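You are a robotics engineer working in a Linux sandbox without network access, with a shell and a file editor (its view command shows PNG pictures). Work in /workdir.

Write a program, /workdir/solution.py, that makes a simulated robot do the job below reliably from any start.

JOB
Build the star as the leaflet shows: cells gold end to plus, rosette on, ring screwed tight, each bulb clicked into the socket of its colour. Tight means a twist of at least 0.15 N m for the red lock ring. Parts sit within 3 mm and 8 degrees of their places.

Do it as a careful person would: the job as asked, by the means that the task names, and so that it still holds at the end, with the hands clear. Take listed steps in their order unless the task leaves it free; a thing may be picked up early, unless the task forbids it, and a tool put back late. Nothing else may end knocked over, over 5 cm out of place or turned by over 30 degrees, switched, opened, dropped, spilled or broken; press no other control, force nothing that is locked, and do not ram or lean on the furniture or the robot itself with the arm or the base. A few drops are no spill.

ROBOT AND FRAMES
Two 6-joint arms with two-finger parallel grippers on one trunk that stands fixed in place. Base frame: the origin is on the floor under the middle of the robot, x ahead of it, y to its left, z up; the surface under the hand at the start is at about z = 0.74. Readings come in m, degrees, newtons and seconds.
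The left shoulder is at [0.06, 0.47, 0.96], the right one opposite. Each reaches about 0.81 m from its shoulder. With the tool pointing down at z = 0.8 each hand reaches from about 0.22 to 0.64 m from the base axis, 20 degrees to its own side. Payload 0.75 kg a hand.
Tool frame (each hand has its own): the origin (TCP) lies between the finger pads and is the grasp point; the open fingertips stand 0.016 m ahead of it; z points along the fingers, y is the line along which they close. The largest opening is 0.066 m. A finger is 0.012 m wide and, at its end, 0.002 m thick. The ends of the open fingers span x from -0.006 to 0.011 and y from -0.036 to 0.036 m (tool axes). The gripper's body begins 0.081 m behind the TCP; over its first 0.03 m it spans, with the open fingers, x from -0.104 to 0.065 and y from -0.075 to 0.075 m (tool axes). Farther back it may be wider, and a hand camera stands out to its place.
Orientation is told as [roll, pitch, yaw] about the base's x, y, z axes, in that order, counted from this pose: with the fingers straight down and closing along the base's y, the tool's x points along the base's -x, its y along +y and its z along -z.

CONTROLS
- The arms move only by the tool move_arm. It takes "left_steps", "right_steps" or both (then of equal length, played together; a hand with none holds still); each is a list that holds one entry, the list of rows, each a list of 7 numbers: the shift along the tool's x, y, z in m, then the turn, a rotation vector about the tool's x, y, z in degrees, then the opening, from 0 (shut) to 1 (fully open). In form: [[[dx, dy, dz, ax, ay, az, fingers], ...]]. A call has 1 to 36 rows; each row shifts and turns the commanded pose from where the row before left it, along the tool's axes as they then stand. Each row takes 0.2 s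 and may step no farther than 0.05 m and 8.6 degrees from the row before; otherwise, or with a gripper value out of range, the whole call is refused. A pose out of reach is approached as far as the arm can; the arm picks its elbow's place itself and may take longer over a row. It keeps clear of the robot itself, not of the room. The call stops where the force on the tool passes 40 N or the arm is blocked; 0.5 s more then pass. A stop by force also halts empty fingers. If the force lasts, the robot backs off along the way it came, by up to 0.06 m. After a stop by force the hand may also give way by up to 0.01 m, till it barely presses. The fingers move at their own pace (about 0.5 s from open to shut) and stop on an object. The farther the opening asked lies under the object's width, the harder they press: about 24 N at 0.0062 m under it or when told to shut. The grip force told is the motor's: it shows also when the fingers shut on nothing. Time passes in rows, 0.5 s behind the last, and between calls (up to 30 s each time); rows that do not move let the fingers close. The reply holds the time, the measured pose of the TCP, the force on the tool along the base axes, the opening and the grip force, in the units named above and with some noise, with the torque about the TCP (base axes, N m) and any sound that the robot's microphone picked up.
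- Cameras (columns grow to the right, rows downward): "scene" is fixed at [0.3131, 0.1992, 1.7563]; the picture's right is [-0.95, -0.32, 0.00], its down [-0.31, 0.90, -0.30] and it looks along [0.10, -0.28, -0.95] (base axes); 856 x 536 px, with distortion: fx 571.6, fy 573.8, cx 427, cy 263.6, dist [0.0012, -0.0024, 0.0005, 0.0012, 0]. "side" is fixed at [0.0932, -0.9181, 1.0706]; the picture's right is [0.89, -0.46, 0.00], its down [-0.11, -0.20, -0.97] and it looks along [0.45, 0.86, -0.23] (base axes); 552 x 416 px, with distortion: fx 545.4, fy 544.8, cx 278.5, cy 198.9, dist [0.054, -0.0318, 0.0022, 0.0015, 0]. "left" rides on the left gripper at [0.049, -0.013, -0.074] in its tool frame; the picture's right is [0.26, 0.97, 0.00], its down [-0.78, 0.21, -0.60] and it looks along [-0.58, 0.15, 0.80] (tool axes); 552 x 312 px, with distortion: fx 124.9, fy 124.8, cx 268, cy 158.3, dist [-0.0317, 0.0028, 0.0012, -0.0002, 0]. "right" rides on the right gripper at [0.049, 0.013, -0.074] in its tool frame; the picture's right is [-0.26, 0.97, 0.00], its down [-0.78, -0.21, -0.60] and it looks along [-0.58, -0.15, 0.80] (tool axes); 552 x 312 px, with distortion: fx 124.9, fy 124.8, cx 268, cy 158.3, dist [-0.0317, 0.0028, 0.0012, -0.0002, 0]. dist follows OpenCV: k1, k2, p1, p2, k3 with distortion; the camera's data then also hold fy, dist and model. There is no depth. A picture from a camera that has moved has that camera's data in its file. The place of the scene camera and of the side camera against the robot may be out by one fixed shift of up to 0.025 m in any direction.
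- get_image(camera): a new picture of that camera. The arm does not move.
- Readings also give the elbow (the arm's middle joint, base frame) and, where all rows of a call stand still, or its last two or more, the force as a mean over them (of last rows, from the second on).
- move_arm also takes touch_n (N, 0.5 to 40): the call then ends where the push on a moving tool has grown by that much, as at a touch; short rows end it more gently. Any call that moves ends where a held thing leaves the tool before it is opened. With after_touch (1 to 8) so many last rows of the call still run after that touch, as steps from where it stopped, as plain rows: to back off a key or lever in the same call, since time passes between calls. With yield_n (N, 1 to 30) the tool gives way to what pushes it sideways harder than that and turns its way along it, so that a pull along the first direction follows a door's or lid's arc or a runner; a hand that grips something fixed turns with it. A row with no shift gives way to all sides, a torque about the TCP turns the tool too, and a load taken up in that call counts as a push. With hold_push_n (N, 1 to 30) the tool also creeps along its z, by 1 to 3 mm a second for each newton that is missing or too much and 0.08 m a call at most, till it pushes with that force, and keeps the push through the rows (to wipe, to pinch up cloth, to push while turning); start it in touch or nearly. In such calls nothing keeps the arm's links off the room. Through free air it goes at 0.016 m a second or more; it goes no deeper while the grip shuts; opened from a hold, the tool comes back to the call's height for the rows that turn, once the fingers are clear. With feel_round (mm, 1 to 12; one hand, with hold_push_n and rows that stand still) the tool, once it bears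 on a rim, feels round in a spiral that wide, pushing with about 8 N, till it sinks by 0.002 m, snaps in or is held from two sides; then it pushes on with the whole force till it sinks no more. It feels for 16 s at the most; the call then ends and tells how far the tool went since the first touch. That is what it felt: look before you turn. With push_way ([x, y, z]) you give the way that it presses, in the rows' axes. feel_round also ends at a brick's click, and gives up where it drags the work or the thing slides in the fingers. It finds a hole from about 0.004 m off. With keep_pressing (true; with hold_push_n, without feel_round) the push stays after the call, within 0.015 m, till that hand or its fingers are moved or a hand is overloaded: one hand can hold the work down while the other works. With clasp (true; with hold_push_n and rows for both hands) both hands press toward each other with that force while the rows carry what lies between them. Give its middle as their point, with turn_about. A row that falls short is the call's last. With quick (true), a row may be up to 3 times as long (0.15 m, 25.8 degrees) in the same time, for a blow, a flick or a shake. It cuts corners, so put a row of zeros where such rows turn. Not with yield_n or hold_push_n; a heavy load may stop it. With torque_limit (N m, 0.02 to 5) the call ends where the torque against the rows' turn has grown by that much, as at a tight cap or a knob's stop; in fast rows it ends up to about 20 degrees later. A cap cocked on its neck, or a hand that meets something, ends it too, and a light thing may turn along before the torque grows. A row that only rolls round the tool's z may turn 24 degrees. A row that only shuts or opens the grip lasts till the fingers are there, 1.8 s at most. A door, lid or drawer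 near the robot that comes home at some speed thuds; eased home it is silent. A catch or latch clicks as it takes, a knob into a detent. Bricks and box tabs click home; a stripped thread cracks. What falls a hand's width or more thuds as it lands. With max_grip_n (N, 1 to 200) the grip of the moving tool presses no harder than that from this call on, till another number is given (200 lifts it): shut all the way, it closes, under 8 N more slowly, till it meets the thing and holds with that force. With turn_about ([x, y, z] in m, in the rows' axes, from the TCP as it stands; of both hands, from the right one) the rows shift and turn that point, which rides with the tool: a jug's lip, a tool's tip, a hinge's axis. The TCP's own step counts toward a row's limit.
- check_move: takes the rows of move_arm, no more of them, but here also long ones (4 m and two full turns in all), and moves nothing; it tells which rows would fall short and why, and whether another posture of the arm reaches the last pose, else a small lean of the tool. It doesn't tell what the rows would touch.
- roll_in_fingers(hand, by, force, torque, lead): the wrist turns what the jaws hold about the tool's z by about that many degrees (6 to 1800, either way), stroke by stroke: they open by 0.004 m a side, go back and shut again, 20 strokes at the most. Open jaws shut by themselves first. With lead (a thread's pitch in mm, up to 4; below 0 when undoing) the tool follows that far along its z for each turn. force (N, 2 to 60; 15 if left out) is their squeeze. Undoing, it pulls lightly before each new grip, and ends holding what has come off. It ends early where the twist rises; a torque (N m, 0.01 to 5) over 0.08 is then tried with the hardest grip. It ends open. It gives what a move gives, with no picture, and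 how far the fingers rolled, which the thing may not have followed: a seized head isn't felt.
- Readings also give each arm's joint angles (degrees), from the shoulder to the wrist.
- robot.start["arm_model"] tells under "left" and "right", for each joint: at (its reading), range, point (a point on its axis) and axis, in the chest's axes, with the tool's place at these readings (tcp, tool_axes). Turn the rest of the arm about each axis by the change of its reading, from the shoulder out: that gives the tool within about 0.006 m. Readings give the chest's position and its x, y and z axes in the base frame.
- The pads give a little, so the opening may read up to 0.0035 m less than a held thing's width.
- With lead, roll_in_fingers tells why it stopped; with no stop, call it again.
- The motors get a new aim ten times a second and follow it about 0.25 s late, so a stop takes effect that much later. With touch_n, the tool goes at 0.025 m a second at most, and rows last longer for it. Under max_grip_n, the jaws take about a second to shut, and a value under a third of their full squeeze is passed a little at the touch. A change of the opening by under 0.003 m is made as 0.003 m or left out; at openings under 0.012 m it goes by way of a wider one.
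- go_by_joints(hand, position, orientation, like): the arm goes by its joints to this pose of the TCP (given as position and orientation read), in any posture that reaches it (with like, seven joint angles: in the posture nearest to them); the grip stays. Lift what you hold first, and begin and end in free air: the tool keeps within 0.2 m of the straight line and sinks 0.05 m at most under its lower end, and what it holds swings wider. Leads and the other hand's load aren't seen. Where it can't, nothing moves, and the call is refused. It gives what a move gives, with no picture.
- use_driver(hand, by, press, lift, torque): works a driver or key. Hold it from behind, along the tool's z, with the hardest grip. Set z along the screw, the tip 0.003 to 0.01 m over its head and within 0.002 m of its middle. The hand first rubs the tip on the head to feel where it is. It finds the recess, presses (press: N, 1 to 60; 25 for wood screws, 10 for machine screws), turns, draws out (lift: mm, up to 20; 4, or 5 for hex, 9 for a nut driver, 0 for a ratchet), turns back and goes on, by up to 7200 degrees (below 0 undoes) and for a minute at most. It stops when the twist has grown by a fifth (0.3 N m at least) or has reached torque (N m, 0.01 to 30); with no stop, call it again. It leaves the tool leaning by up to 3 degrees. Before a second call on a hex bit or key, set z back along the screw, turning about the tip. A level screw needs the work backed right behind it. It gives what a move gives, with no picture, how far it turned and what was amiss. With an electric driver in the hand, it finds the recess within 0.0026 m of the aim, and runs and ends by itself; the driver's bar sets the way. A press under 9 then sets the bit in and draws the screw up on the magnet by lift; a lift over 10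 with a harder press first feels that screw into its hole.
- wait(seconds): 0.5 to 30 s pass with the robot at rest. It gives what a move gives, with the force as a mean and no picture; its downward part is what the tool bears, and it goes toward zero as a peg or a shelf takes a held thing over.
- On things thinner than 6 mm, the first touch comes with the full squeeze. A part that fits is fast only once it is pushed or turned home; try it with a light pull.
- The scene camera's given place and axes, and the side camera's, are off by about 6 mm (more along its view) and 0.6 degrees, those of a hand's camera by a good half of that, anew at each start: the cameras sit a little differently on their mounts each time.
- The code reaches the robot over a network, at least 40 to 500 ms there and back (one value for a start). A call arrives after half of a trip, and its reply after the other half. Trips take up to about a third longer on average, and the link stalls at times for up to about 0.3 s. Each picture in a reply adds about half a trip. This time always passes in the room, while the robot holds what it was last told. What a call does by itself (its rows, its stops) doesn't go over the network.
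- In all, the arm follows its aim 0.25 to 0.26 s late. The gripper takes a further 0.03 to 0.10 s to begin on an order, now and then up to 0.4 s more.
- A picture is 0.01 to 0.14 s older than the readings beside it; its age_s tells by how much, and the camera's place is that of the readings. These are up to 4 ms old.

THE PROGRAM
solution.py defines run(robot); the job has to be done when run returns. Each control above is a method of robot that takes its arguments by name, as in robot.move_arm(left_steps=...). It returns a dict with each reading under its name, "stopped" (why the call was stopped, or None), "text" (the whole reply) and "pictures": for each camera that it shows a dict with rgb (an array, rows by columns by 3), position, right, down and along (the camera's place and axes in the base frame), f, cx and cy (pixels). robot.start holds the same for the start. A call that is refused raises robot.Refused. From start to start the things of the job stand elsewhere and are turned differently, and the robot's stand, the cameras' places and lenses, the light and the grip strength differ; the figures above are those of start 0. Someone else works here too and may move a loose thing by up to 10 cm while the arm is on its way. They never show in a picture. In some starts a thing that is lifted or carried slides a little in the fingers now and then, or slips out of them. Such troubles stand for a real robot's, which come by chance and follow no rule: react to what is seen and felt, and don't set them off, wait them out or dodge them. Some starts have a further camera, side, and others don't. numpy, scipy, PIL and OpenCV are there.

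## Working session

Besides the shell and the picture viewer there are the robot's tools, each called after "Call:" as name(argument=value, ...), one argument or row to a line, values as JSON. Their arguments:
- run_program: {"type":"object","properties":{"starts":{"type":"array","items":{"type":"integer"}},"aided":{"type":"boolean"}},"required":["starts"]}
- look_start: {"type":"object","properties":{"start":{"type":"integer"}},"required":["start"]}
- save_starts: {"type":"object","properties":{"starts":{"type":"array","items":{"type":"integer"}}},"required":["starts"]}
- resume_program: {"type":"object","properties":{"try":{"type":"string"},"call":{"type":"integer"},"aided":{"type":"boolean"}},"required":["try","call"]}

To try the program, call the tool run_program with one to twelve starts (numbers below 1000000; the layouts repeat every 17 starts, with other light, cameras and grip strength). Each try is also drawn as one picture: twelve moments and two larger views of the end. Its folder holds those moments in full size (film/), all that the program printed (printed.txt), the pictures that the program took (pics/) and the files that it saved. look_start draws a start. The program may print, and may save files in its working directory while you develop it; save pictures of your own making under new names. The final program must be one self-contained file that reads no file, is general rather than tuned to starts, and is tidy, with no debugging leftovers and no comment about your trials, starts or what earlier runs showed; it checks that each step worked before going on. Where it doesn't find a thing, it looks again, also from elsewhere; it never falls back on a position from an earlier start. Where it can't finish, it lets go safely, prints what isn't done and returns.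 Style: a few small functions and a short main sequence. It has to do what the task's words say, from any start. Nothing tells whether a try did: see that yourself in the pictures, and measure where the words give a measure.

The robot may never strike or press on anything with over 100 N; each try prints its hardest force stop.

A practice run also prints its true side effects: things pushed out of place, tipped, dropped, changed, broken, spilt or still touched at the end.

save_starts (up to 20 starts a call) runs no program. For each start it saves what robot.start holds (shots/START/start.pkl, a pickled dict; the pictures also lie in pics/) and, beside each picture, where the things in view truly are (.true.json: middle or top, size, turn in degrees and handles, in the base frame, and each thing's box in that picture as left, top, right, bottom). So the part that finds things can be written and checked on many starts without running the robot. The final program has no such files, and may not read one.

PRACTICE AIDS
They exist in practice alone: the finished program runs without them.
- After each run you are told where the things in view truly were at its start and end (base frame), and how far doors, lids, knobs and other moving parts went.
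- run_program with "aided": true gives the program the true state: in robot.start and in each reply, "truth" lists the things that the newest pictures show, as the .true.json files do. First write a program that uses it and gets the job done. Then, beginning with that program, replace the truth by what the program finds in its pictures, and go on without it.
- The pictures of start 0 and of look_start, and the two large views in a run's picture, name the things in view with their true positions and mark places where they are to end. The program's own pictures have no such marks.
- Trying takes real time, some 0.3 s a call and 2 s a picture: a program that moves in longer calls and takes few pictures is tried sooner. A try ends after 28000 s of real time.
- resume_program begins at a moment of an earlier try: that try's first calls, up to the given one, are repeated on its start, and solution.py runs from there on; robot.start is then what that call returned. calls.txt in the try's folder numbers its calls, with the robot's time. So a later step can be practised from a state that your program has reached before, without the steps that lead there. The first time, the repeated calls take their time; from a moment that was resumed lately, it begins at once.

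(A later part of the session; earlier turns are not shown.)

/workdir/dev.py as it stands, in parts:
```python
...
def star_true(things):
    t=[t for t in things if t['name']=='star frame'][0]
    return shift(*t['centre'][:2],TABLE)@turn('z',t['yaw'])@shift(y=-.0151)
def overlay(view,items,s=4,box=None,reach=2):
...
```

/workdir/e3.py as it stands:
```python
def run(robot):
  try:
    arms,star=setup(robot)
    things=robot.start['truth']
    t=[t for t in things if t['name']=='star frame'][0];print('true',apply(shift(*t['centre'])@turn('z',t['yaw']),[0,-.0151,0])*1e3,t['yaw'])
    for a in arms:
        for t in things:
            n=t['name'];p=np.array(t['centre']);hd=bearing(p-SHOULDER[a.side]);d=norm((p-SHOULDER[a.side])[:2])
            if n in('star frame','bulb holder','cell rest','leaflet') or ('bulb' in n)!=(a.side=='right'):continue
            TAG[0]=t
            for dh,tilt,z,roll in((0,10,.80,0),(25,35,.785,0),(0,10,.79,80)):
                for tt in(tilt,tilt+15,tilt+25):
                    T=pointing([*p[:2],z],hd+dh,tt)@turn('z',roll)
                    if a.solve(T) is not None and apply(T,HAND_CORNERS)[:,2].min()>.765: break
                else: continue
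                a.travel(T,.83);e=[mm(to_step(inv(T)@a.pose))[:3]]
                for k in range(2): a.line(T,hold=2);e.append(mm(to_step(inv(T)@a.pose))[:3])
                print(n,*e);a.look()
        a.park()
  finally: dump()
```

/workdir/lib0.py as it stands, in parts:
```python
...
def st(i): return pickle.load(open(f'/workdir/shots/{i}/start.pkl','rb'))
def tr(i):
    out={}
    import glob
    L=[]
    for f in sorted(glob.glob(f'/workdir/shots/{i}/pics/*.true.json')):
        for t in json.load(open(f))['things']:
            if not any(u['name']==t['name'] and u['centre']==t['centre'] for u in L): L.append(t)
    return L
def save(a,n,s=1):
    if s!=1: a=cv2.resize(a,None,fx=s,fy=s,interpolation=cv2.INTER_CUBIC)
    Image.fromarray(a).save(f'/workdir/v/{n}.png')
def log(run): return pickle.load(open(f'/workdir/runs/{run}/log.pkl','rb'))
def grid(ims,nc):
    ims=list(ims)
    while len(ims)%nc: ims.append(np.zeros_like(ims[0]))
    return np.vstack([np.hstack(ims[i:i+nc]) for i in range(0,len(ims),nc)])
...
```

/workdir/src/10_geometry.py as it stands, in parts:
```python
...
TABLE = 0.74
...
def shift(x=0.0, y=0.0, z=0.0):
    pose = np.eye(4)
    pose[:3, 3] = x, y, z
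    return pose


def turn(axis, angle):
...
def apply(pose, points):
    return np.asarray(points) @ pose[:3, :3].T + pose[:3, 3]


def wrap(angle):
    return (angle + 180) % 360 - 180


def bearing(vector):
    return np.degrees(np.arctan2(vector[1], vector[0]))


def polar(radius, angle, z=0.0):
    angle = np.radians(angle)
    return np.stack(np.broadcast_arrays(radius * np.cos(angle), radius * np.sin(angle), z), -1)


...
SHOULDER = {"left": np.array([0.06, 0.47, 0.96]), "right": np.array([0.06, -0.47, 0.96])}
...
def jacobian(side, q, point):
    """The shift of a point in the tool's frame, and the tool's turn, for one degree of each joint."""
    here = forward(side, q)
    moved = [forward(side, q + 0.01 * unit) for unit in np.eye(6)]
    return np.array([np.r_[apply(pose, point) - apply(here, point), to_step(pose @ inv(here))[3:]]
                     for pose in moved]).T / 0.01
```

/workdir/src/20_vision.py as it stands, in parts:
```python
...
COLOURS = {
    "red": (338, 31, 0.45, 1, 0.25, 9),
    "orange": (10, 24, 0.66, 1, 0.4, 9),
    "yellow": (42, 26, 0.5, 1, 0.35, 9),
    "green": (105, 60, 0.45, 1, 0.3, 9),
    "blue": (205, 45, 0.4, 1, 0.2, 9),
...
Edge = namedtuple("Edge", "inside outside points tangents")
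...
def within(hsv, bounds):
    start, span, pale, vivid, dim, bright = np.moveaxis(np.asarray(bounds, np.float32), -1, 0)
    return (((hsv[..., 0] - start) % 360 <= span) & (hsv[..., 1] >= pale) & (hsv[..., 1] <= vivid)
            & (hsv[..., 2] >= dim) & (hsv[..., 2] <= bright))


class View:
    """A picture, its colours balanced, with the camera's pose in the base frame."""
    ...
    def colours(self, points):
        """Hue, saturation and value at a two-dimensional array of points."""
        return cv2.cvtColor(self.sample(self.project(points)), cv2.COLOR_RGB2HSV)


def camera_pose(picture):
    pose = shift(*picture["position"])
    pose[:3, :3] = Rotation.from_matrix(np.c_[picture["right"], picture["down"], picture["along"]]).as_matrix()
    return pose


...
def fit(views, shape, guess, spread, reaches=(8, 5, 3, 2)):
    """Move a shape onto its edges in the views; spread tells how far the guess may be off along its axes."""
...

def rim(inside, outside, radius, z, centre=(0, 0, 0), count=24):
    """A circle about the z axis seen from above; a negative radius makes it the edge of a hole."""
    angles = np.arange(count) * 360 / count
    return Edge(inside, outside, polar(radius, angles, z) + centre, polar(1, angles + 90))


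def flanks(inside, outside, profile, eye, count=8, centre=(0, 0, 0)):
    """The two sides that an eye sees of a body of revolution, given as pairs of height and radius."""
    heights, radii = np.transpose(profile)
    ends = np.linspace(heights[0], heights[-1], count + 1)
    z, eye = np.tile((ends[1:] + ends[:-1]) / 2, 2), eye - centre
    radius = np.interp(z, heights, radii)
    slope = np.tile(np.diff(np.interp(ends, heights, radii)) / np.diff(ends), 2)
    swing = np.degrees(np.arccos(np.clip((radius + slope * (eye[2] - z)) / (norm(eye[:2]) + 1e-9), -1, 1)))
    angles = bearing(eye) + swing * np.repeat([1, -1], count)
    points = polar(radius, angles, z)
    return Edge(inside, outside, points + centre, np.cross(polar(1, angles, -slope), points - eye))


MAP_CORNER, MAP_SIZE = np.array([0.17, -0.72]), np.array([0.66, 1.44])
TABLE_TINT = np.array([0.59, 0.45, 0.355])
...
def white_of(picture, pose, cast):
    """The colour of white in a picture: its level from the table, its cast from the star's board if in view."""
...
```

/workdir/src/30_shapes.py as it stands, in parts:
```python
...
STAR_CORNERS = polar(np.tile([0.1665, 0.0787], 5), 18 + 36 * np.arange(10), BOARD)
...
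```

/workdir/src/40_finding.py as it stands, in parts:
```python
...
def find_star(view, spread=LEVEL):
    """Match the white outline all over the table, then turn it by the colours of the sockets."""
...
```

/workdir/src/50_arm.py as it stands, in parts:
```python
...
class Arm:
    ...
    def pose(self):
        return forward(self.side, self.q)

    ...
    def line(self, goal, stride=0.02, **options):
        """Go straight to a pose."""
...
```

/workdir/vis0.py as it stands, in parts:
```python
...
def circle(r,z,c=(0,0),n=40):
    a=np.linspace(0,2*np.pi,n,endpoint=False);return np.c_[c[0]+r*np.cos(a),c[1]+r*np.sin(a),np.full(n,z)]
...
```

View /workdir/v/a.png

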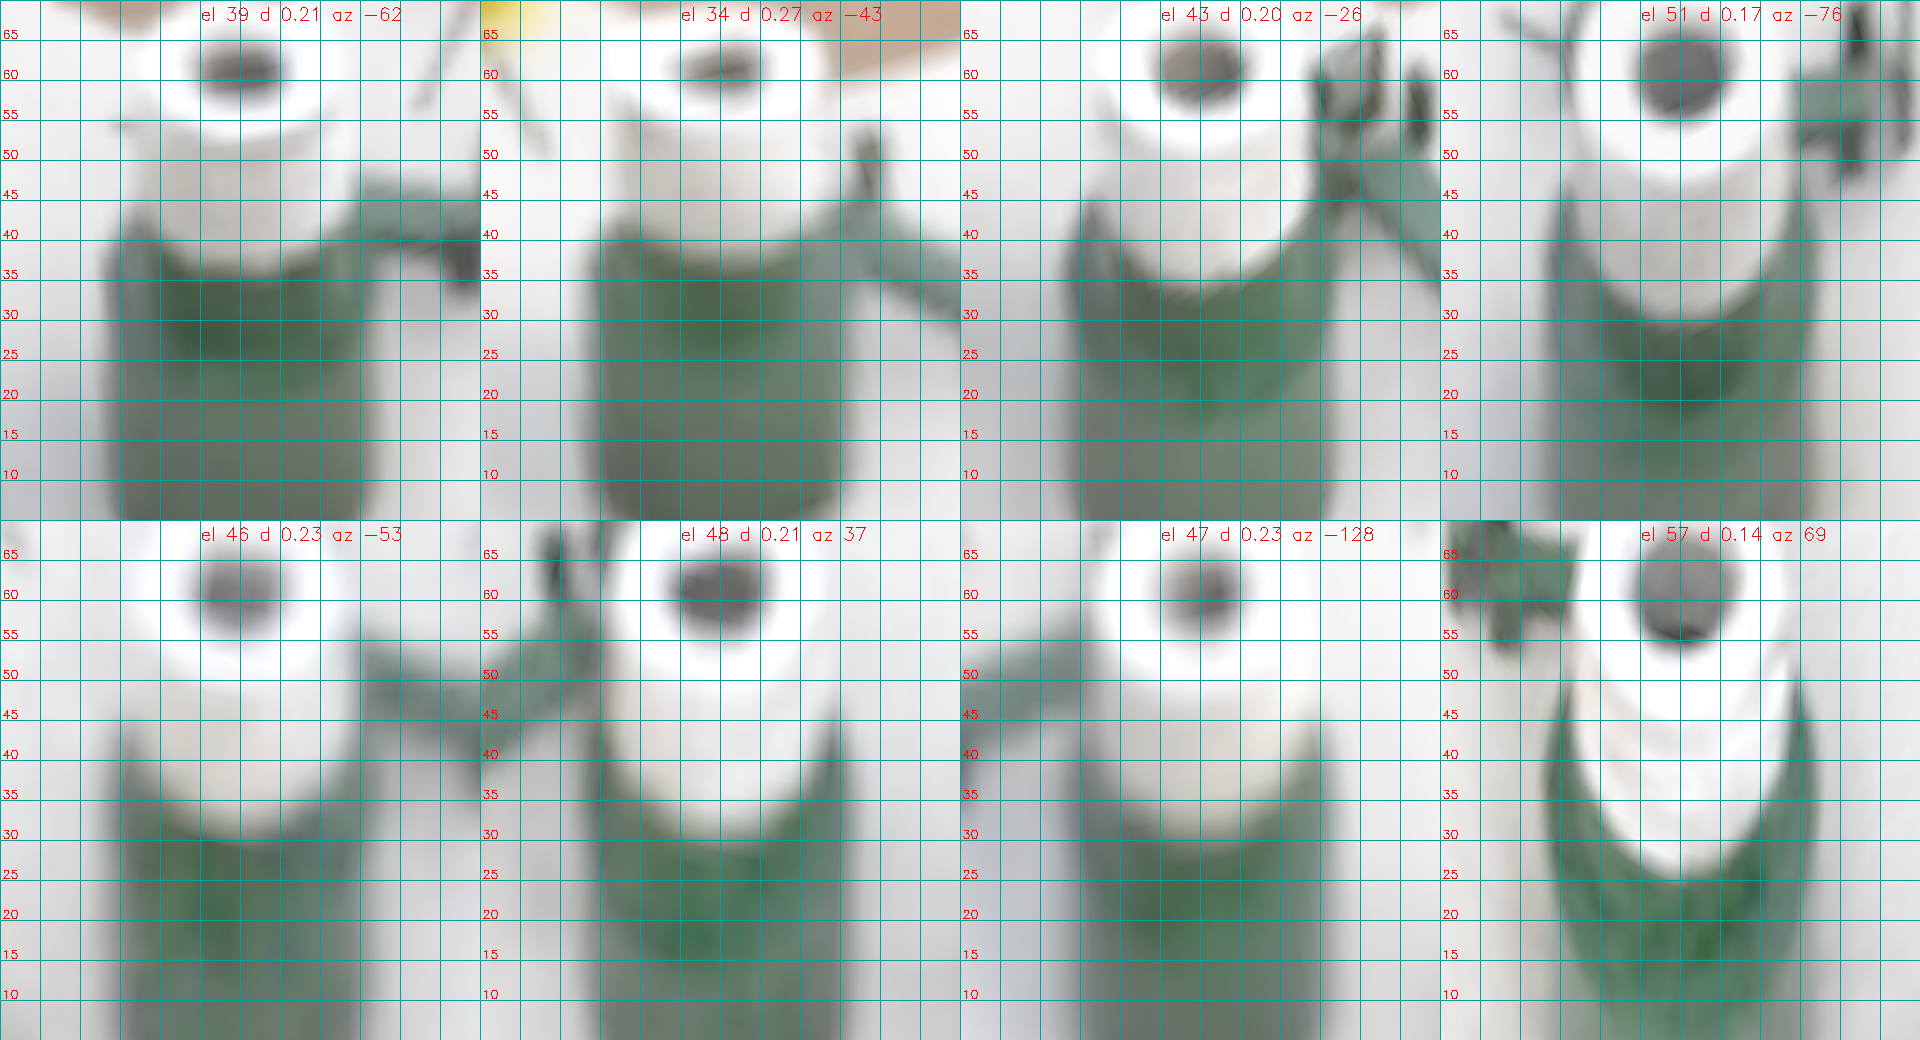

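```bash
cd /workdir && cat > t.py <<'EOF'
from dev import *
ims=[]
for s in range(17):
    T=tr(s)+[t for t in tr(s+17) if not any(u['name']==t['name'] and norm(np.subtract(u['centre'],t['centre']))<.01 for u in tr(s))]
    im=np.full((260,480,3),235,np.uint8)
    f=lambda p:(int((.65-p[1])*370),int((.85-p[0])*370))
    for h in SHOULDER: cv2.circle(im,f(SHOULDER[h]),int(.58*370),(150,150,150))
    out=[]
    for t in T:
        n=t['name'];c=np.array(t['centre']);P=shift(*c)@turn('z',t['yaw'])
        if n=='star frame':
            S=star_true(T);cv2.fillPoly(im,[np.array([f(p) for p in apply(S,STAR_CORNERS)])],(255,255,255));cv2.polylines(im,[np.array([f(p) for p in apply(S,STAR_CORNERS)])],True,(0,0,0))
            out.append(f"star {S[0,3]:.2f} {S[1,3]:.2f} {t['yaw']:.0f} dL{norm((S[:3,3]-SHOULDER['left'])[:2]):.2f} dR{norm((S[:3,3]-SHOULDER['right'])[:2]):.2f}")
        elif n in('bulb holder','cell rest'):
            a,b=np.array(t['size'][:2])/2;cv2.fillPoly(im,[np.array([f(p) for p in apply(P,[[a,b,0],[-a,b,0],[-a,-b,0],[a,-b,0]])])],(200,170,110))
    for t in T:
        n=t['name'];c=np.array(t['centre']);d={h:norm((c-SHOULDER[h])[:2]) for h in SHOULDER};h=min(d,key=d.get)
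        if n.endswith('bulb'):
            col={'red':(255,0,0),'green':(0,160,0),'blue':(0,0,255),'white':(150,150,150),'yellow':(220,220,0),'orange':(255,130,0)}[n.split()[0]]
            ax=polar(1,t['yaw']+77)*(t['tilt']>45);cv2.line(im,f(c-.03*ax),f(c),(0,60,0),3);cv2.line(im,f(c),f(c+.022*ax),col,7)
            if d[h]>.58 or h=='left': out.append(f"b{h[0]} {d[h]:.2f}/{wrap(t['yaw']+77+180-bearing(c-SHOULDER[h])):.0f}")
        elif n=='penlight cell':
            ax=polar(1,t['yaw']);cv2.line(im,f(c-.024*ax),f(c+.024*ax),(0,0,0),4)
            if d[h]>.55 or h=='right': out.append(f"cell{h[0]} {d[h]:.2f}/{wrap(t['yaw']-bearing(c-SHOULDER[h])):.0f}")
        elif n in('gold rosette','red lock ring'):
            cv2.circle(im,f(c),int(t['size'][0]*185),(220,180,0) if 'gold' in n else (255,0,0),-1);out.append(f"{n[-4:]} {d[h]:.2f}")
    cv2.putText(im,str(s),(3,20),0,.7,(0,0,0));cv2.rectangle(im,(0,0),(479,259),(0,0,0));ims.append(im);print(s,len(T),' | '.join(out))
save(grid(ims,4),'a')
EOF
python3 t.py
```

```text
0 13 star 0.59 -0.05 179 dL0.75 dR0.68 | ette 0.72 | br 0.67/151 | br 0.66/-121 | ring 0.55
1 13 star 0.59 0.08 -82 dL0.65 dR0.77 | ette 0.63 | br 0.59/-102 | br 0.66/86 | ring 0.45
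2 13 star 0.53 -0.03 180 dL0.68 dR0.65 | ette 0.66 | br 0.59/36 | br 0.66/-28 | br 0.59/150 | ring 0.51
3 13 star 0.46 -0.04 173 dL0.65 dR0.59 | ette 0.67 | br 0.63/165 | br 0.59/82 | ring 0.47
4 13 star 0.50 -0.01 -1 dL0.66 dR0.64 | ette 0.65 | br 0.61/114 | ring 0.41
5 13 star 0.62 0.11 97 dL0.66 dR0.81 | ette 0.57 | br 0.59/-135 | br 0.69/44 | ring 0.58
6 13 star 0.59 -0.05 -99 dL0.74 dR0.67 | ette 0.64 | br 0.62/-27 | br 0.67/7 | br 0.59/-171 | cellr 0.53/-33 | ring 0.41
7 13 star 0.64 -0.11 -10 dL0.82 dR0.69 | ette 0.69 | br 0.68/79 | cellr 0.46/-78 | celll 0.62/90 | ring 0.54
8 13 star 0.64 0.10 11 dL0.69 dR0.81 | ette 0.64 | br 0.67/116 | br 0.58/163 | celll 0.58/-57 | ring 0.23
9 13 star 0.63 0.12 90 dL0.67 dR0.82 | ette 0.61 | bl 0.55/-26 | br 0.68/-117 | ring 0.57
10 13 star 0.60 -0.11 86 dL0.79 dR0.65 | ette 0.67 | br 0.69/-136 | cellr 0.47/-14 | celll 0.58/-38 | ring 0.45
11 13 star 0.56 0.00 -89 dL0.68 dR0.69 | ette 0.64 | br 0.59/-148 | br 0.62/-98 | cellr 0.54/70 | ring 0.41
12 13 star 0.58 -0.08 -89 dL0.76 dR0.65 | ette 0.66 | br 0.65/-52 | cellr 0.55/-66 | ring 0.36
13 13 star 0.58 -0.02 -97 dL0.71 dR0.69 | ette 0.65 | br 0.69/129 | br 0.60/-164 | celll 0.56/-4 | ring 0.40
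14 13 star 0.60 0.03 -93 dL0.70 dR0.73 | ette 0.61 | br 0.68/-144 | br 0.61/137 | ring 0.35
15 13 star 0.64 0.07 -91 dL0.70 dR0.80 | ette 0.69 | ring 0.43
16 13 star 0.56 0.05 -90 dL0.65 dR0.72 | ette 0.58 | br 0.64/15 | br 0.65/4 | celll 0.66/-94 | ring 0.36
```

View /workdir/v/a.png

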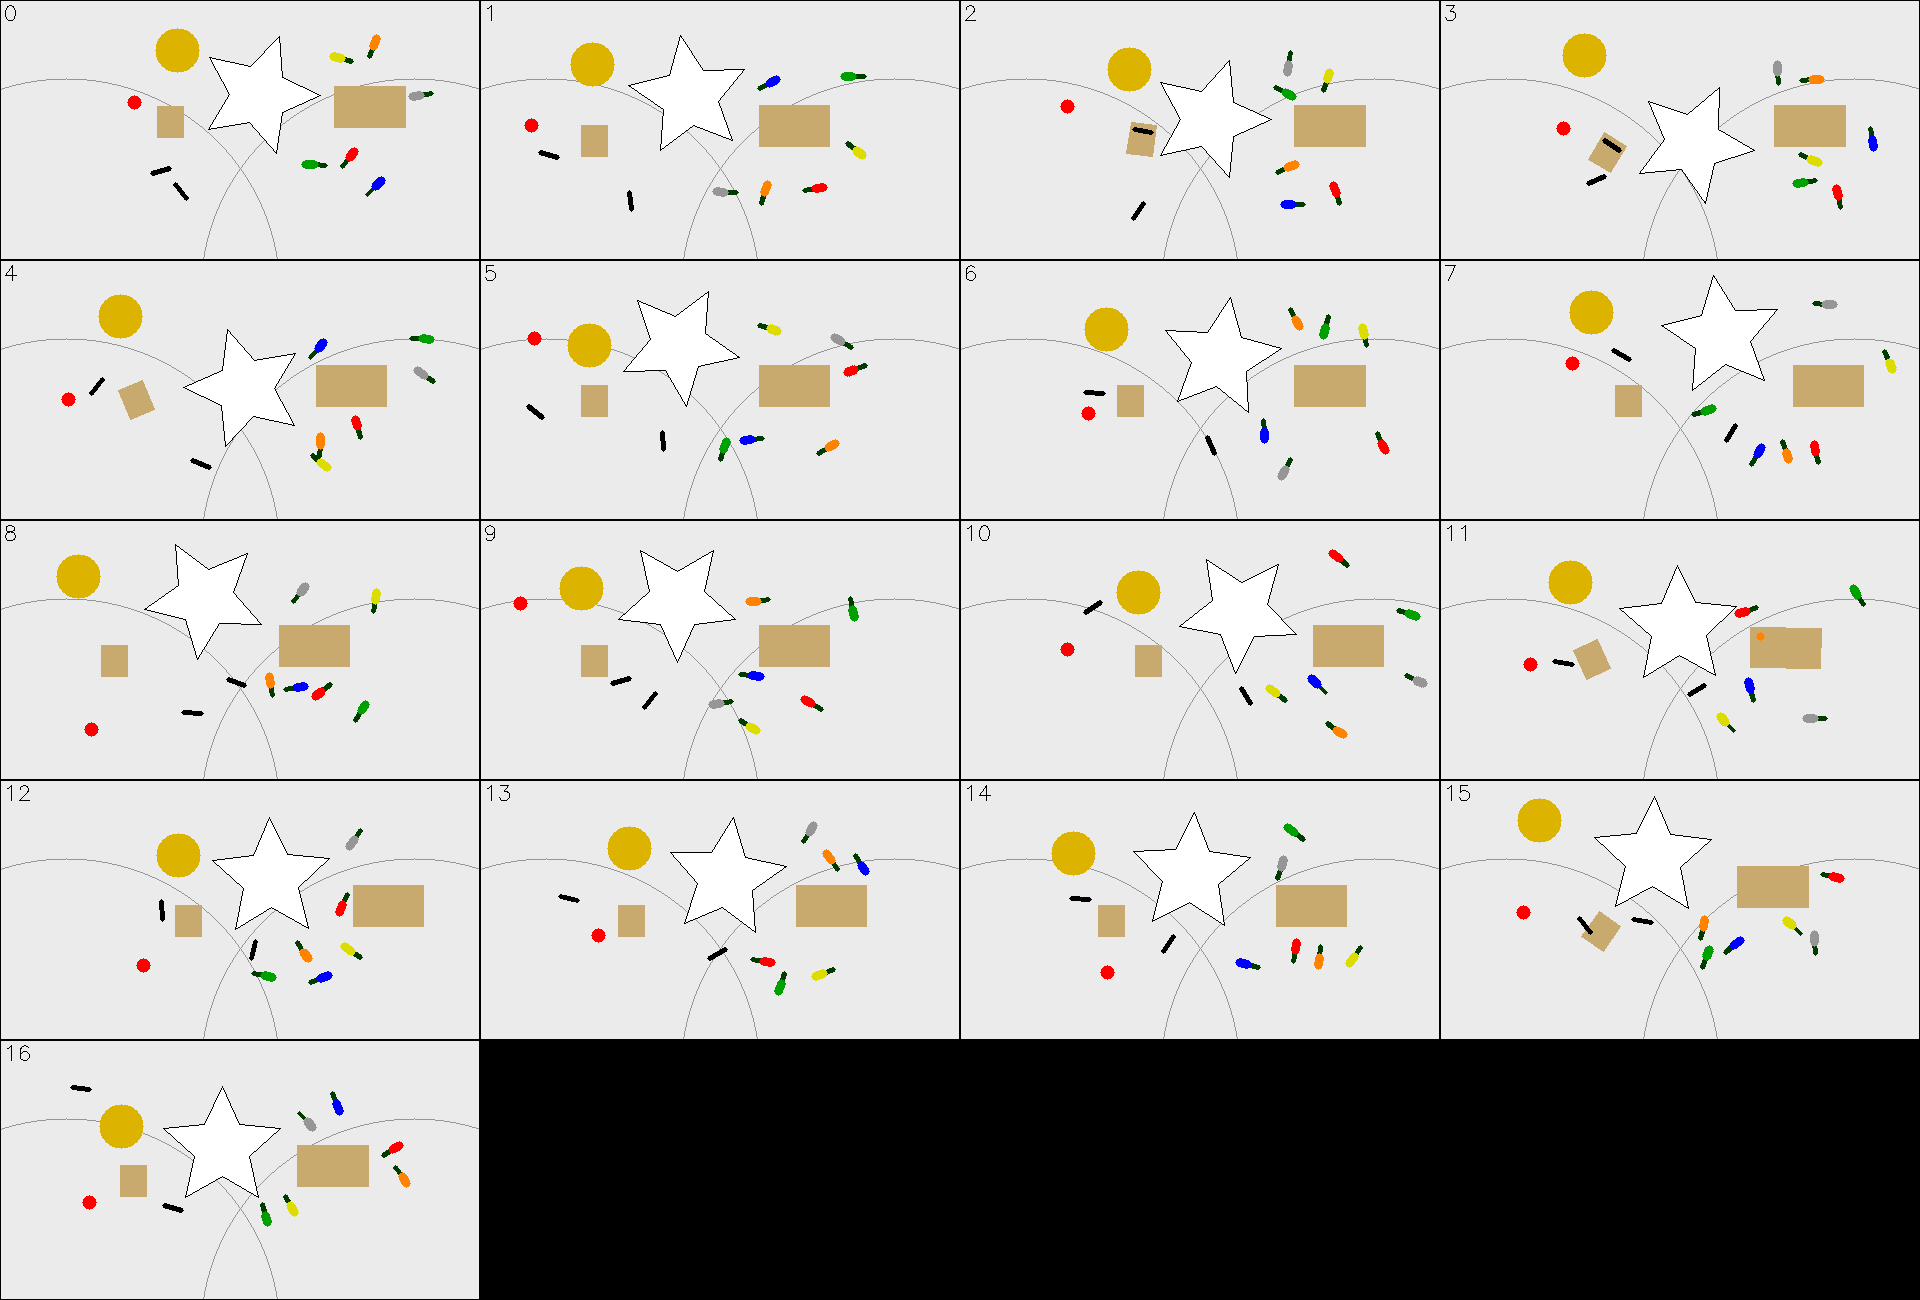

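```bash
cd /workdir && cat > t.py <<'EOF'
from dev import *
import re
for run in('008_start19','008_start3'):
  D=log(run)['D']
  for h in('left','right'):
    E=[d for d in D if d['h']==h];n=len(E)//2
    for P in (E[:n],E[n:]):
        T=[];X=[]
        for d in P:
            tq=np.array(eval(re.search(h+r'_ft_torque: (.*)',d['text'])[1]))
            J=jacobian(h,d['q'],np.zeros(3));J[:3]*=180/np.pi
            T.append(J.T@np.r_[d['f'],tq]);X.append(d['q']-d['aims'][-1])
        T=np.array(T);X=np.array(X)
        print(run,h,[np.round(np.polyfit(X[:,j],T[:,j],1),2).tolist() for j in range(6)],np.round([np.corrcoef(X[:,j],T[:,j])[0,1] for j in range(6)],2))
m=st(3)['arm_model']['left']
print(m if not isinstance(m,dict) else {k:v for k,v in m.items()})
EOF
python3 t.py; cat runs/004_start3/printed.txt | tail -50 | cut -c1-220
```

```text
008_start19 left [[0.61, -0.02], [1.45, -1.42], [4.93, -1.04], [0.41, -0.0], [0.91, -0.38], [0.07, -0.01]] [0.31 0.8  0.79 0.54 0.23 0.25]
008_start19 left [[1.01, -0.07], [1.11, -1.5], [4.72, -0.4], [0.28, 0.0], [-0.35, -0.01], [0.07, -0.01]] [ 0.33  0.61  0.64  0.38 -0.06  0.3 ]
008_start19 right [[1.8, -0.3], [2.16, -2.68], [4.74, -1.28], [0.33, 0.03], [1.2, 0.01], [0.04, -0.01]] [0.36 0.95 0.89 0.43 0.37 0.32]
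008_start19 right [[0.46, -0.1], [1.42, -1.44], [5.6, -1.48], [0.44, -0.03], [0.98, -0.1], [0.06, -0.01]] [0.24 0.79 0.86 0.47 0.22 0.25]
008_start3 left [[0.88, 0.0], [1.36, -1.25], [4.69, -1.12], [0.38, 0.0], [1.22, -0.09], [0.06, 0.0]] [0.43 0.81 0.8  0.51 0.25 0.31]
008_start3 left [[1.06, -0.03], [1.08, -1.53], [2.47, -0.85], [0.37, 0.02], [0.77, -0.22], [0.05, -0.0]] [0.41 0.65 0.32 0.38 0.11 0.3 ]
008_start3 right [[1.84, -0.09], [2.13, -2.57], [3.97, -0.85], [0.14, -0.02], [1.4, -0.04], [0.04, -0.01]] [0.39 0.95 0.86 0.2  0.46 0.32]
008_start3 right [[1.01, 0.06], [1.57, -1.33], [5.0, -1.98], [0.23, -0.03], [-0.06, -0.18], [0.04, -0.01]] [ 0.49  0.83  0.79  0.24 -0.01  0.2 ]
{'at': [62.93, 38.67, 0.0, 27.06, 0.03, 115.12, 62.78], 'range': [[-175.0, 175.0], [-104.0, 70.0], [0.0, 0.0], [2.0, 178.0], [-175.0, 175.0], [-105.0, 126.0], [-175.0, 175.0]], 'point': [[0.06, 0.47, -0.0481], [0.06, 0.47, 0.0], [0.06, 0.47, 0.0], [0.1665, 0.2617, 0.197], [0.2494, 0.0993, 0.2792], [0.2909, 0.0181, 0.3203], [0.2901, 0.0195, 0.2156]], 'axis': [[0.0, 0.0, -1.0], [0.8905, 0.455, 0.0], [0.0, 0.0, 0.0], [0.8905, 0.455, 0.0], [-0.4148, 0.8118, -0.4109], [0.8906, 0.4548, -0.0004], [0.0072, -0.0132, 0.9999]], 'slides': [False, False, False, False, False, False, False], 'tcp': [0.2895, 0.0208, 0.1206], 'tool_axes': [[-1.0, 0.002, 0.0064], [0.0021, 0.9999, 0.0132], [-0.0064, 0.0132, -0.9999]]}
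1 [0.15 0.4  0.3  0.3  0.25 0.25] [ 0.41  0.6   0.73  1.23  0.87 -0.99] [-1.8, 0.6, -0.1] [-0.19, -0.07, -0.26] [-3.8 -3.3 -9.5]
0 [0. 0. 0. 0. 0. 0.] [ 0.33  0.6   0.41  0.54  0.79 -0.7 ] [-0.9, -2.5, -4.1] [0.21, 0.08, 0.11] [-2.5 -2.3 -7.9]
-1 [-0.15 -0.4  -0.3  -0.3  -0.25 -0.25] [ 0.    0.55  0.01 -0.51  0.44 -0.31] [0.9, -1.1, -4.0] [-0.04, 0.0, 0.04] [-0.1 -1.6 -5.2]
-2 [-0.3 -0.8 -0.6 -0.6 -0.5 -0.5] [-0.04  0.35 -0.22 -0.04  0.24 -1.64] [0.7, 1.0, -5.7] [-0.19, -0.02, -0.21] [ 1.4 -0.2 -1.7]
-3 [-0.45 -1.2  -0.9  -0.9  -0.75 -0.75] [-0.42 -0.04 -0.63 -1.15 -0.3  -1.02] [2.3, -0.9, -4.4] [0.06, 0.03, 0.08] [3.9 0.9 3.9]
-4 [-0.6 -1.6 -1.2 -1.2 -1.  -1. ] [-0.42 -0.26 -0.74 -0.4  -0.4  -2.32] [0.3, 1.1, -5.8] [-0.25, -0.03, -0.22] [5.  1.8 6.9]
-5 [-0.75 -2.   -1.5  -1.5  -1.25 -1.25] [-0.6  -0.75 -1.14 -1.34 -0.48 -1.94] [3.2, 2.1, -4.9] [-0.26, -0.04, -0.19] [ 7.3  2.7 12.6]
-6 [-0.9 -2.4 -1.8 -1.8 -1.5 -1.5] [-0.82 -1.16 -1.17 -1.25 -0.86 -2.6 ] [-0.4, 1.2, -5.3] [-0.2, -0.01, -0.29] [ 8.3  2.8 16.6]
-7 [-1.05 -2.8  -2.1  -2.1  -1.75 -1.75] [-0.94 -1.43 -1.51 -0.24 -1.33 -4.27] [2.0, 2.5, -4.8] [-0.27, -0.04, -0.21] [10.6  4.8 22.3]
-8 [-1.2 -3.2 -2.4 -2.4 -2.  -2. ] [-1.13 -1.89 -1.76 -1.26 -1.73 -3.61] [-1.1, 0.8, -6.3] [-0.08, 0.03, -0.15] [11.5  5.7 27.4]
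-9 [-1.35 -3.6  -2.7  -2.7  -2.25 -2.25] [-1.37 -2.34 -2.24 -2.94 -1.9  -2.75] [-0.3, 0.7, -5.6] [-0.22, -0.03, -0.24] [13.5  6.4 33. ]
-9 [-1.35 -3.6  -2.7  -2.7  -2.25 -2.25] [-1.4  -2.39 -2.28 -3.   -1.95 -2.68] [0.9, -0.7, -3.5] [-0.16, -0.06, -0.12] [13.7  6.5 33.7]
-9 [-1.35 -3.6  -2.7  -2.7  -2.25 -2.25] [-1.43 -2.4  -2.3  -2.87 -2.02 -2.79] [0.6, -0.3, -3.0] [-0.2, -0.05, -0.12] [13.9  6.6 34.1]
-8 [-1.2 -3.2 -2.4 -2.4 -2.  -2. ] [-1.13 -2.41 -2.36 -1.87 -1.69 -3.  ] [5.1, 0.6, -4.1] [0.24, 0.05, 0.2] [13.9  7.8 34.8]
-7 [-1.05 -2.8  -2.1  -2.1  -1.75 -1.75] [-1.12 -2.43 -2.36 -2.54 -1.53 -2.03] [4.5, 2.3, -1.0] [0.19, -0.05, 0.26] [13.6  7.4 34.2]
-6 [-0.9 -2.4 -1.8 -1.8 -1.5 -1.5] [-0.9  -2.43 -2.04 -0.79 -1.2  -3.15] [3.7, 1.3, 1.3] [0.1, 0.01, 0.14] [13.   6.9 32.9]
-5 [-0.75 -2.   -1.5  -1.5  -1.25 -1.25] [-0.89 -2.46 -1.79 -1.44 -1.   -1.87] [-0.9, -0.6, 1.6] [0.21, 0.07, 0.21] [11.7  5.5 30.7]
-4 [-0.6 -1.6 -1.2 -1.2 -1.  -1. ] [-0.71 -2.16 -1.68 -1.1  -0.55 -1.54] [0.7, -0.1, 3.9] [0.13, 0.02, 0.24] [11.2  4.9 27.2]
-3 [-0.45 -1.2  -0.9  -0.9  -0.75 -0.75] [-0.73 -1.63 -1.4  -0.92 -0.67 -1.52] [0.8, 0.6, 3.3] [-0.02, -0.01, 0.04] [ 9.7  3.9 21.6]
-2 [-0.3 -0.8 -0.6 -0.6 -0.5 -0.5] [-0.5  -1.42 -0.98  0.29 -0.24 -1.89] [1.8, -0.1, 3.7] [0.2, 0.02, 0.24] [ 8.1  2.6 17.5]
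-1 [-0.15 -0.4  -0.3  -0.3  -0.25 -0.25] [-0.29 -0.91 -0.8  -0.69  0.01 -0.75] [1.7, -1.2, 2.1] [0.2, 0.04, 0.13] [ 5.5  2.  11.4]
0 [0. 0. 0. 0. 0. 0.] [-0.15 -0.46 -0.36  0.86  0.09 -1.58] [2.0, 0.3, 2.6] [0.2, 0.03, 0.25] [3.7 0.8 6.1]
1 [0.15 0.4  0.3  0.3  0.25 0.25] [-0.12 -0.14 -0.09  0.64  0.28 -0.56] [0.9, 0.2, 1.6] [0.24, 0.04, 0.16] [ 2.2 -0.8  1.6]
2 [0.3 0.8 0.6 0.6 0.5 0.5] [0.19 0.27 0.16 0.64 1.08 0.11] [1.1, 0.7, 2.6] [-0.02, 0.0, 0.03] [ 0.3 -2.5 -4.3]
3 [0.45 1.2  0.9  0.9  0.75 0.75] [ 0.32  0.65  0.58  1.81  1.05 -0.6 ] [2.2, -0.6, 3.0] [0.09, -0.01, 0.11] [-1.9 -3.6 -9. ]
w [0.45 1.2  0.9  0.9  0.75 0.75] [ 0.37  0.76  0.7   1.46  1.07 -0.2 ] [-0.4, -1.2, 3.3] [0.05, 0.01, 0.08] [ -3.1  -4.  -10.7]
t [ 0.  0.  0.  0. -0.  0.] [-0.07 -0.65  0.4   0.67  0.45 -1.24] [-4.4, -4.1, 7.2] [-0.2, 0.17, -0.07] [ 0.2 -2.5  2.2]
0 [ 0.    0.86 -0.2   0.   -0.65 -0.01] [-0.17  0.53  0.19  0.53 -0.62 -1.18] [-4.5, -4.6, 7.0] [-0.25, 0.22, -0.01] [ 0.5 -2.9 -3.1]
1 [ 0.    1.71 -0.42  0.01 -1.3  -0.01] [-0.13  1.33 -0.03  0.58 -1.21 -1.2 ] [-3.9, -5.1, 7.5] [-0.25, 0.22, 0.02] [ 0.4 -2.7 -6.8]
2 [ 0.    2.57 -0.64  0.01 -1.93 -0.02] [-0.14  1.87 -0.29  0.55 -1.89 -1.17] [-9.4, -9.4, 15.9] [-0.31, 0.28, 0.07] [ 1.5 -1.6 -8.1]
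3 [ 0.    3.42 -0.88  0.02 -2.55 -0.02] [-0.18  2.2  -0.38  0.48 -2.63 -1.13] [-13.0, -12.3, 22.1] [-0.34, 0.28, 0.0] [ 2.4 -0.9 -8.3]
STOP stopped in row 2 (right hand): the force on the tool passed its limit at 40 N (the readings are from after the stop); the commanded pose is now the measured one
4 [ 0.    4.28 -1.12  0.02 -3.16 -0.03] [-0.24  2.37 -0.42  0.81 -3.16 -1.29] [0.3, -0.2, -1.3] [0.11, -0.08, 0.0] [ 3.8 -1.1 -8. ]
up [  0.   -19.45   1.35  -0.3   18.1    0.33] [  0.05 -20.47   1.79   1.97  18.16  -2.45] [5.6, 4.6, -7.6] [0.11, -0.12, 0.05] [  0.5  -2.3 100.2]
t [ 0.  0.  0. -0.  0. -0.] [ -0.23  -4.39  16.33   0.76 -53.24  -1.63] [-6.4, -6.3, 4.7] [-0.19, 0.2, -0.04] [47.9 47.7 25.5]
0 [ 0.    0.52  0.01 -0.   -0.53  0.  ] [ -0.22  -3.49  15.36   0.79 -53.19  -1.67] [-6.9, -6.1, 5.4] [-0.26, 0.2, 0.01] [50.5 50.5 22.4]
1 [ 0.    1.04  0.   -0.   -1.05 -0.  ] [ -0.24  -2.72  14.77   1.23 -53.36  -2.03] [-6.3, -6.4, 5.0] [-0.27, 0.19, 0.02] [52.3 51.9 19.1]
2 [ 0.    1.57 -0.01 -0.   -1.56 -0.  ] [ -0.25  -2.    14.23   1.15 -53.54  -1.97] [-6.4, -6.9, 5.4] [-0.23, 0.24, -0.03] [53.7 53.3 15.9]
3 [ 0.    2.11 -0.03 -0.   -2.07 -0.  ] [ -0.19  -1.1   13.22   3.9  -53.54  -4.42] [-6.1, -7.1, 5.0] [-0.05, 0.03, 0.03] [57.  55.9 13.1]
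4 [ 0.    2.64 -0.07 -0.   -2.58  0.  ] [ -0.21  -0.38  12.57   3.29 -53.52  -4.13] [-7.6, -7.0, 5.8] [-0.02, 0.1, -0.02] [58.4 57.5  9.9]
5 [ 0.    3.19 -0.11 -0.   -3.08  0.  ] [ -0.2    0.38  11.67   3.06 -53.47  -3.82] [-8.1, -9.5, 7.0] [-0.18, 0.05, 0.09] [60.8 60.3  7.6]
6 [ 0.    3.73 -0.16 -0.   -3.57 -0.  ] [ -0.07   0.8   10.94   4.53 -53.47  -4.96] [-9.8, -10.5, 8.9] [0.06, -0.03, 0.03] [62.9 63.3  7.6]
7 [ 0.    4.29 -0.23 -0.   -4.06  0.  ] [ -0.08   1.2   10.3    3.35 -53.53  -4.16] [-13.0, -12.1, 13.6] [-0.03, 0.08, 0.03] [64.8 66.   7.4]
8 [ 0.    4.84 -0.3  -0.   -4.54 -0.  ] [ -0.06   1.64   9.6    3.36 -53.57  -4.15] [-15.2, -13.7, 17.3] [-0.16, 0.18, -0.02] [67.1 68.6  7.2]
9 [ 0.    5.4  -0.38 -0.   -5.02 -0.  ] [ -0.09   2.06   8.87   2.66 -53.55  -3.54] [-15.8, -16.0, 19.1] [-0.02, 0.05, 0.04] [69.5 71.3  7.2]
10 [ 0.    5.97 -0.48 -0.   -5.49 -0.  ] [ -0.07   2.51   8.06   3.56 -53.5   -4.42] [-17.6, -16.8, 22.2] [-0.16, 0.12, -0.01] [72.3 74.   7.2]
11 [ 0.    6.54 -0.58 -0.   -5.96  0.  ] [ -0.1    2.93   7.35   2.19 -53.5   -3.23] [-17.8, -17.4, 24.5] [-0.13, 0.17, -0.01] [74.5 76.7  7.1]
12 [ 0.    7.11 -0.69 -0.   -6.42 -0.  ] [ -0.1    3.52   6.32   2.16 -53.47  -3.19] [-18.3, -17.7, 25.3] [-0.08, 0.03, 0.07] [77.8 80.3  7. ]
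13 [ 0.    7.69 -0.82 -0.   -6.87  0.  ] [ -0.09   3.98   5.55   2.43 -53.55  -3.3 ] [-18.7, -20.3, 27.4] [-0.04, -0.07, 0.06] [80.5 83.1  7.1]
up [  0.   -10.67  -3.11  -0.    13.77   0.  ] [ -0.2  -21.38  29.05   6.49 -48.4   -7.36] [6.0, 7.1, -7.7] [0.19, -0.24, 0.01] [ 7.5  4.6 87.2]
```

```bash
cd /workdir && cp -r src src_old1 && python3 - <<'EOF'
import re
p='src/20_vision.py';s=open(p).read()
a=s.index('def flanks');b=s.index('MAP_CORNER, MAP_SIZE')
s=s[:a]+'''def flanks(inside, outside, profile, eye):
    """The two sides that an eye sees of a body of revolution, given as pairs of height and radius."""
    heights, radii = np.transpose(profile)
    ends = np.linspace(heights[0], heights[-1], int(np.ptp(heights) / 0.003) + 2)
    z = np.tile((ends[1:] + ends[:-1]) / 2, 2)
    radius, slope = np.interp(z, heights, radii), np.tile(np.diff(np.interp(ends, heights, radii)) / np.diff(ends), 2)
    cosine = (radius + slope * (eye[2] - z)) / (norm(eye[:2]) + 1e-9)
    angles = bearing(eye) + np.degrees(np.arccos(np.clip(cosine, -1, 1))) * np.repeat([1, -1], len(z) // 2)
    points, shown = polar(radius, angles, z), np.abs(cosine) < 1
    return Edge(inside, outside, points[shown], np.cross(polar(1, angles, -slope), points - eye)[shown])


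def arc(inside, outside, z, radius, eye, way, end=False):
    """The part of a circle round a body that an eye sees; the inside colour lies that way along z."""
    far = end and (eye[2] - z) * way < 0
    angles = bearing(eye) + 180 * far + np.linspace(-1, 1, int(radius / 0.0015) + 2) * (45 if radius < 0.015 else 80)
    return Edge(inside, outside, polar(radius, angles, z), polar(-way if far else way, angles + 90))


'''+s[b:]
s=s.replace('''def rim(inside, outside, radius, z, centre=(0, 0, 0), count=24):''','''def rim(inside, outside, radius, z, centre=(0, 0, 0), count=24):''')
open(p,'w').write(s)
EOF
cat > src/30_shapes.py <<'EOF'

# ------------------------------------------------------------------ shapes

BOARD, SOCKET_TOP, SHOULDER_TOP, POST_TOP = 0.012, 0.026, 0.034, 0.0614
SOCKET_ANGLE = {"orange": 18, "red": 90, "yellow": 162, "green": 234, "blue": 306}
SOCKETS = {colour: polar(0.113, angle) for colour, angle in SOCKET_ANGLE.items()}
STAR_CORNERS = polar(np.tile([0.1665, 0.0787], 5), 18 + 36 * np.arange(10), BOARD)
BULB_FOOT, BULB_COLLAR = -0.033, -0.0216
GLASS = [(-0.0108, 0.0083), (-0.0075, 0.0102), (-0.0035, 0.0113), (0.001, 0.0115), (0.0055, 0.0112),
         (0.01, 0.01), (0.015, 0.0084), (0.02, 0.0063), (0.0245, 0.0037), (0.027, 0.001)]


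def star_shape(eye):
    """The frame has its origin on the table under the post, and its plus marks toward x."""
    edges = []
    for k, (a, b) in enumerate(zip(STAR_CORNERS, np.roll(STAR_CORNERS, -1, 0))):
        parts = np.linspace(0.05, 0.8, 12) if k % 2 else np.linspace(0.2, 0.95, 12)
        edges.append(Edge("white", "ground", a + parts[:, None] * (b - a), np.tile(b - a, (12, 1))))
    for colour, centre in SOCKETS.items():
        edges += [rim(colour, "white", 0.01645, BOARD + 0.0011, centre),
                  rim(colour, "dark", -0.0058, SOCKET_TOP, centre, 12)]
    return edges + [flanks("dark green", "white", [(0.016, 0.0168), (0.032, 0.0168)], eye),
                    rim("dark green", "white", 0.0168, BOARD),
                    rim("white", "dark", -0.0059, POST_TOP, count=12)]


class Part:
    """A body of revolution about z: bands of one colour each, as pairs of height and radius.

    Its rests are the poses, above the table's origin, in which it may be found.
    """

    def __init__(self, name, bands, rests, bore=0.0):
        self.name, self.bands, self.rests, self.bore = name, bands, rests, bore
        self.profile = np.concatenate([profile for _, profile in bands])
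        self.pose = None

    def shape(self, eye):
        (first, _), (last, _) = self.bands[0], self.bands[-1]
        edges = [flanks(colour, "any", profile, eye) for colour, profile in self.bands]
        edges += [arc(above, below, *profile[0], eye, 1)
                  for (below, _), (above, profile) in zip(self.bands, self.bands[1:])]
        edges += [arc(first, "any", *self.profile[0], eye, 1, True), arc(last, "any", *self.profile[-1], eye, -1, True)]
        if self.bore:
            edges.append(rim(last, "any", -self.bore, self.profile[-1, 0]))
        if self.profile[0, 1] > 0.03:
            edges = [rim(first, "any", *self.profile[0, ::-1], count=60), edges[-1]]
        return edges


def lying(height, dip=0):
    return shift(z=TABLE + height) @ turn("y", 90 + dip)


def make_cell():
    return Part("cell", [("black", [(-0.025, 0.007), (0.0085, 0.007)]), ("gold", [(0.0085, 0.007), (0.0245, 0.007)])],
                [lying(0.007)])


def make_rosette():
    return Part("rosette", [("gold", [(0.004, 0.061), (0.005, 0.0223), (0.013, 0.0223)])], [shift(z=TABLE)], 0.0127)


def make_ring():
    return Part("ring", [("red", [(0, 0.0202), (0.013, 0.0202)])], [shift(z=TABLE)], 0.0128)


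def make_bulb(colour):
    bands = [("gold", [(BULB_FOOT, 0.0047), (-0.031, 0.0052), (BULB_COLLAR, 0.0052)]),
             ("dark green", [(BULB_COLLAR, 0.0085), (GLASS[0][0], 0.0085)]), (colour, GLASS)]
    return Part(f"{colour} bulb", bands, [lying(0.0115, 5), shift(z=TABLE + 0.04)])
EOF
cat > t.py <<'EOF'
from dev import *
# colour statistics per band, scene + hand cameras
def mk(n): return make_bulb(n.split()[0]) if n.endswith('bulb') else {'penlight cell':make_cell,'gold rosette':make_rosette,'red lock ring':make_ring}.get(n,lambda:None)()
def tpose(t,p):
    n=t['name'];c=np.array(t['centre'])
    if n.endswith('bulb'):
        if t['tilt']<45: return shift(*c)@shift(z=.003)
        return shift(*c[:2],0)@turn('z',t['yaw']+77)@p.rests[0]@shift(z=.003)
    if 'cell' in n: return shift(*c)@turn('z',t['yaw'])@turn('y',90)
    return shift(*c[:2],TABLE)
S={};ims=[]
for s in range(34):
    p=st(s)['pictures']['scene'];pose=camera_pose(p);V=View(p,pose,white_of(p,pose,None));T=tr(s)
    f=find_star(V);V.pose=star_true(T)@inv(f.pose)@V.pose if 0 else shift(*(star_true(T)[:3,3]-f.pose[:3,3]))@V.pose
    row=[]
    for t in T:
        P=mk(t['name'])
        if P is None: continue
        g=tpose(t,P);lie=abs(g[2,2])<.5
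        f=fit([V],P.shape,g,(.0003,.008,.008,8,.1,.01) if lie else (.008,.008,.0003,.1,.1,.01),(6,4,3,2))
        if s<9: row.append(overlay(V,[(P.shape,f.pose)],4,(46,46)))
        if f.share<.5: continue
        eye=apply(inv(f.pose),V.pose[:3,3])
        for c,pr in P.bands:
            pr=np.array(pr);z=np.linspace(pr[0,0],pr[-1,0],9)[2:-2];r=np.interp(z,*pr.T)
            pts=polar(r[:,None],bearing(eye)+np.linspace(-35,35,5),z[:,None]) if lie else polar(np.array([[.0165]]) if 'ring' in P.name else np.array([[.035],[.05]]),np.arange(0,360,20),.013 if 'ring' in P.name else .005)
            S.setdefault((P.name if c!='dark green' and not(c=='gold' and 'bulb' in P.name) else 'bulb',c),[]).append(V.colours(apply(f.pose,pts)).reshape(-1,3))
    if s<9: ims+=(row+[row[0]*0]*10)[:10]
for k,v in S.items():
    n=len(v);v=np.concatenate(v);h0=COLOURS[k[1]][0]+COLOURS[k[1]][1]/2;v[:,0]=wrap(v[:,0]-h0)+h0
    print(k,n,np.percentile(v,[3,15,50,85,97],0).T.round(2).tolist(),round(within(v,COLOURS[k[1]]).mean(),2))
save(grid(ims,10),'a')
EOF
python3 t.py
```

```text
('rosette', 'gold') 33 [[40.79, 41.58, 42.6, 43.46, 44.06], [0.58, 0.61, 0.65, 0.69, 0.71], [0.68, 0.71, 0.78, 0.83, 0.87]] 1.0
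('bulb', 'gold') 177 [[36.73, 40.32, 43.71, 46.31, 49.45], [0.37, 0.44, 0.53, 0.65, 0.77], [0.38, 0.54, 0.75, 0.91, 1.01]] 0.52
('bulb', 'dark green') 177 [[65.73, 98.1, 125.42, 139.01, 172.1], [0.19, 0.24, 0.29, 0.35, 0.45], [0.27, 0.31, 0.37, 0.42, 0.46]] 0.94
('green bulb', 'green') 30 [[124.42, 128.15, 130.89, 133.45, 134.62], [0.48, 0.56, 0.65, 0.69, 0.72], [0.54, 0.61, 0.69, 0.77, 0.85]] 0.98
('white bulb', 'white') 32 [[10.72, 24.75, 209.59, 249.5, 344.24], [0.0, 0.01, 0.02, 0.04, 0.06], [0.86, 0.95, 1.04, 1.12, 1.18]] 1.0
('red bulb', 'red') 31 [[358.05, 359.01, 360.21, 361.39, 362.69], [0.55, 0.66, 0.72, 0.77, 0.81], [0.61, 0.73, 0.84, 0.92, 0.97]] 0.98
('orange bulb', 'orange') 25 [[18.79, 19.81, 20.68, 21.54, 22.2], [0.65, 0.72, 0.77, 0.82, 0.85], [0.8, 0.89, 1.01, 1.07, 1.11]] 0.96
('blue bulb', 'blue') 31 [[226.36, 226.89, 227.7, 229.0, 231.45], [0.55, 0.64, 0.72, 0.75, 0.78], [0.67, 0.76, 0.87, 0.95, 1.03]] 1.0
('yellow bulb', 'yellow') 28 [[48.97, 49.78, 51.1, 52.78, 54.89], [0.62, 0.7, 0.77, 0.84, 0.88], [0.85, 0.93, 1.02, 1.09, 1.12]] 1.0
('cell', 'black') 61 [[5.39, 22.71, 253.58, 333.19, 355.48], [0.03, 0.05, 0.08, 0.11, 0.19], [0.18, 0.2, 0.24, 0.29, 0.35]] 0.97
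('cell', 'gold') 61 [[34.35, 36.75, 39.77, 41.99, 43.88], [0.51, 0.62, 0.71, 0.8, 0.86], [0.44, 0.57, 0.74, 0.92, 1.02]] 0.96
('ring', 'red') 33 [[357.34, 358.62, 359.89, 361.06, 361.8], [0.62, 0.64, 0.68, 0.71, 0.79], [0.69, 0.76, 0.82, 0.86, 0.87]] 0.99
```

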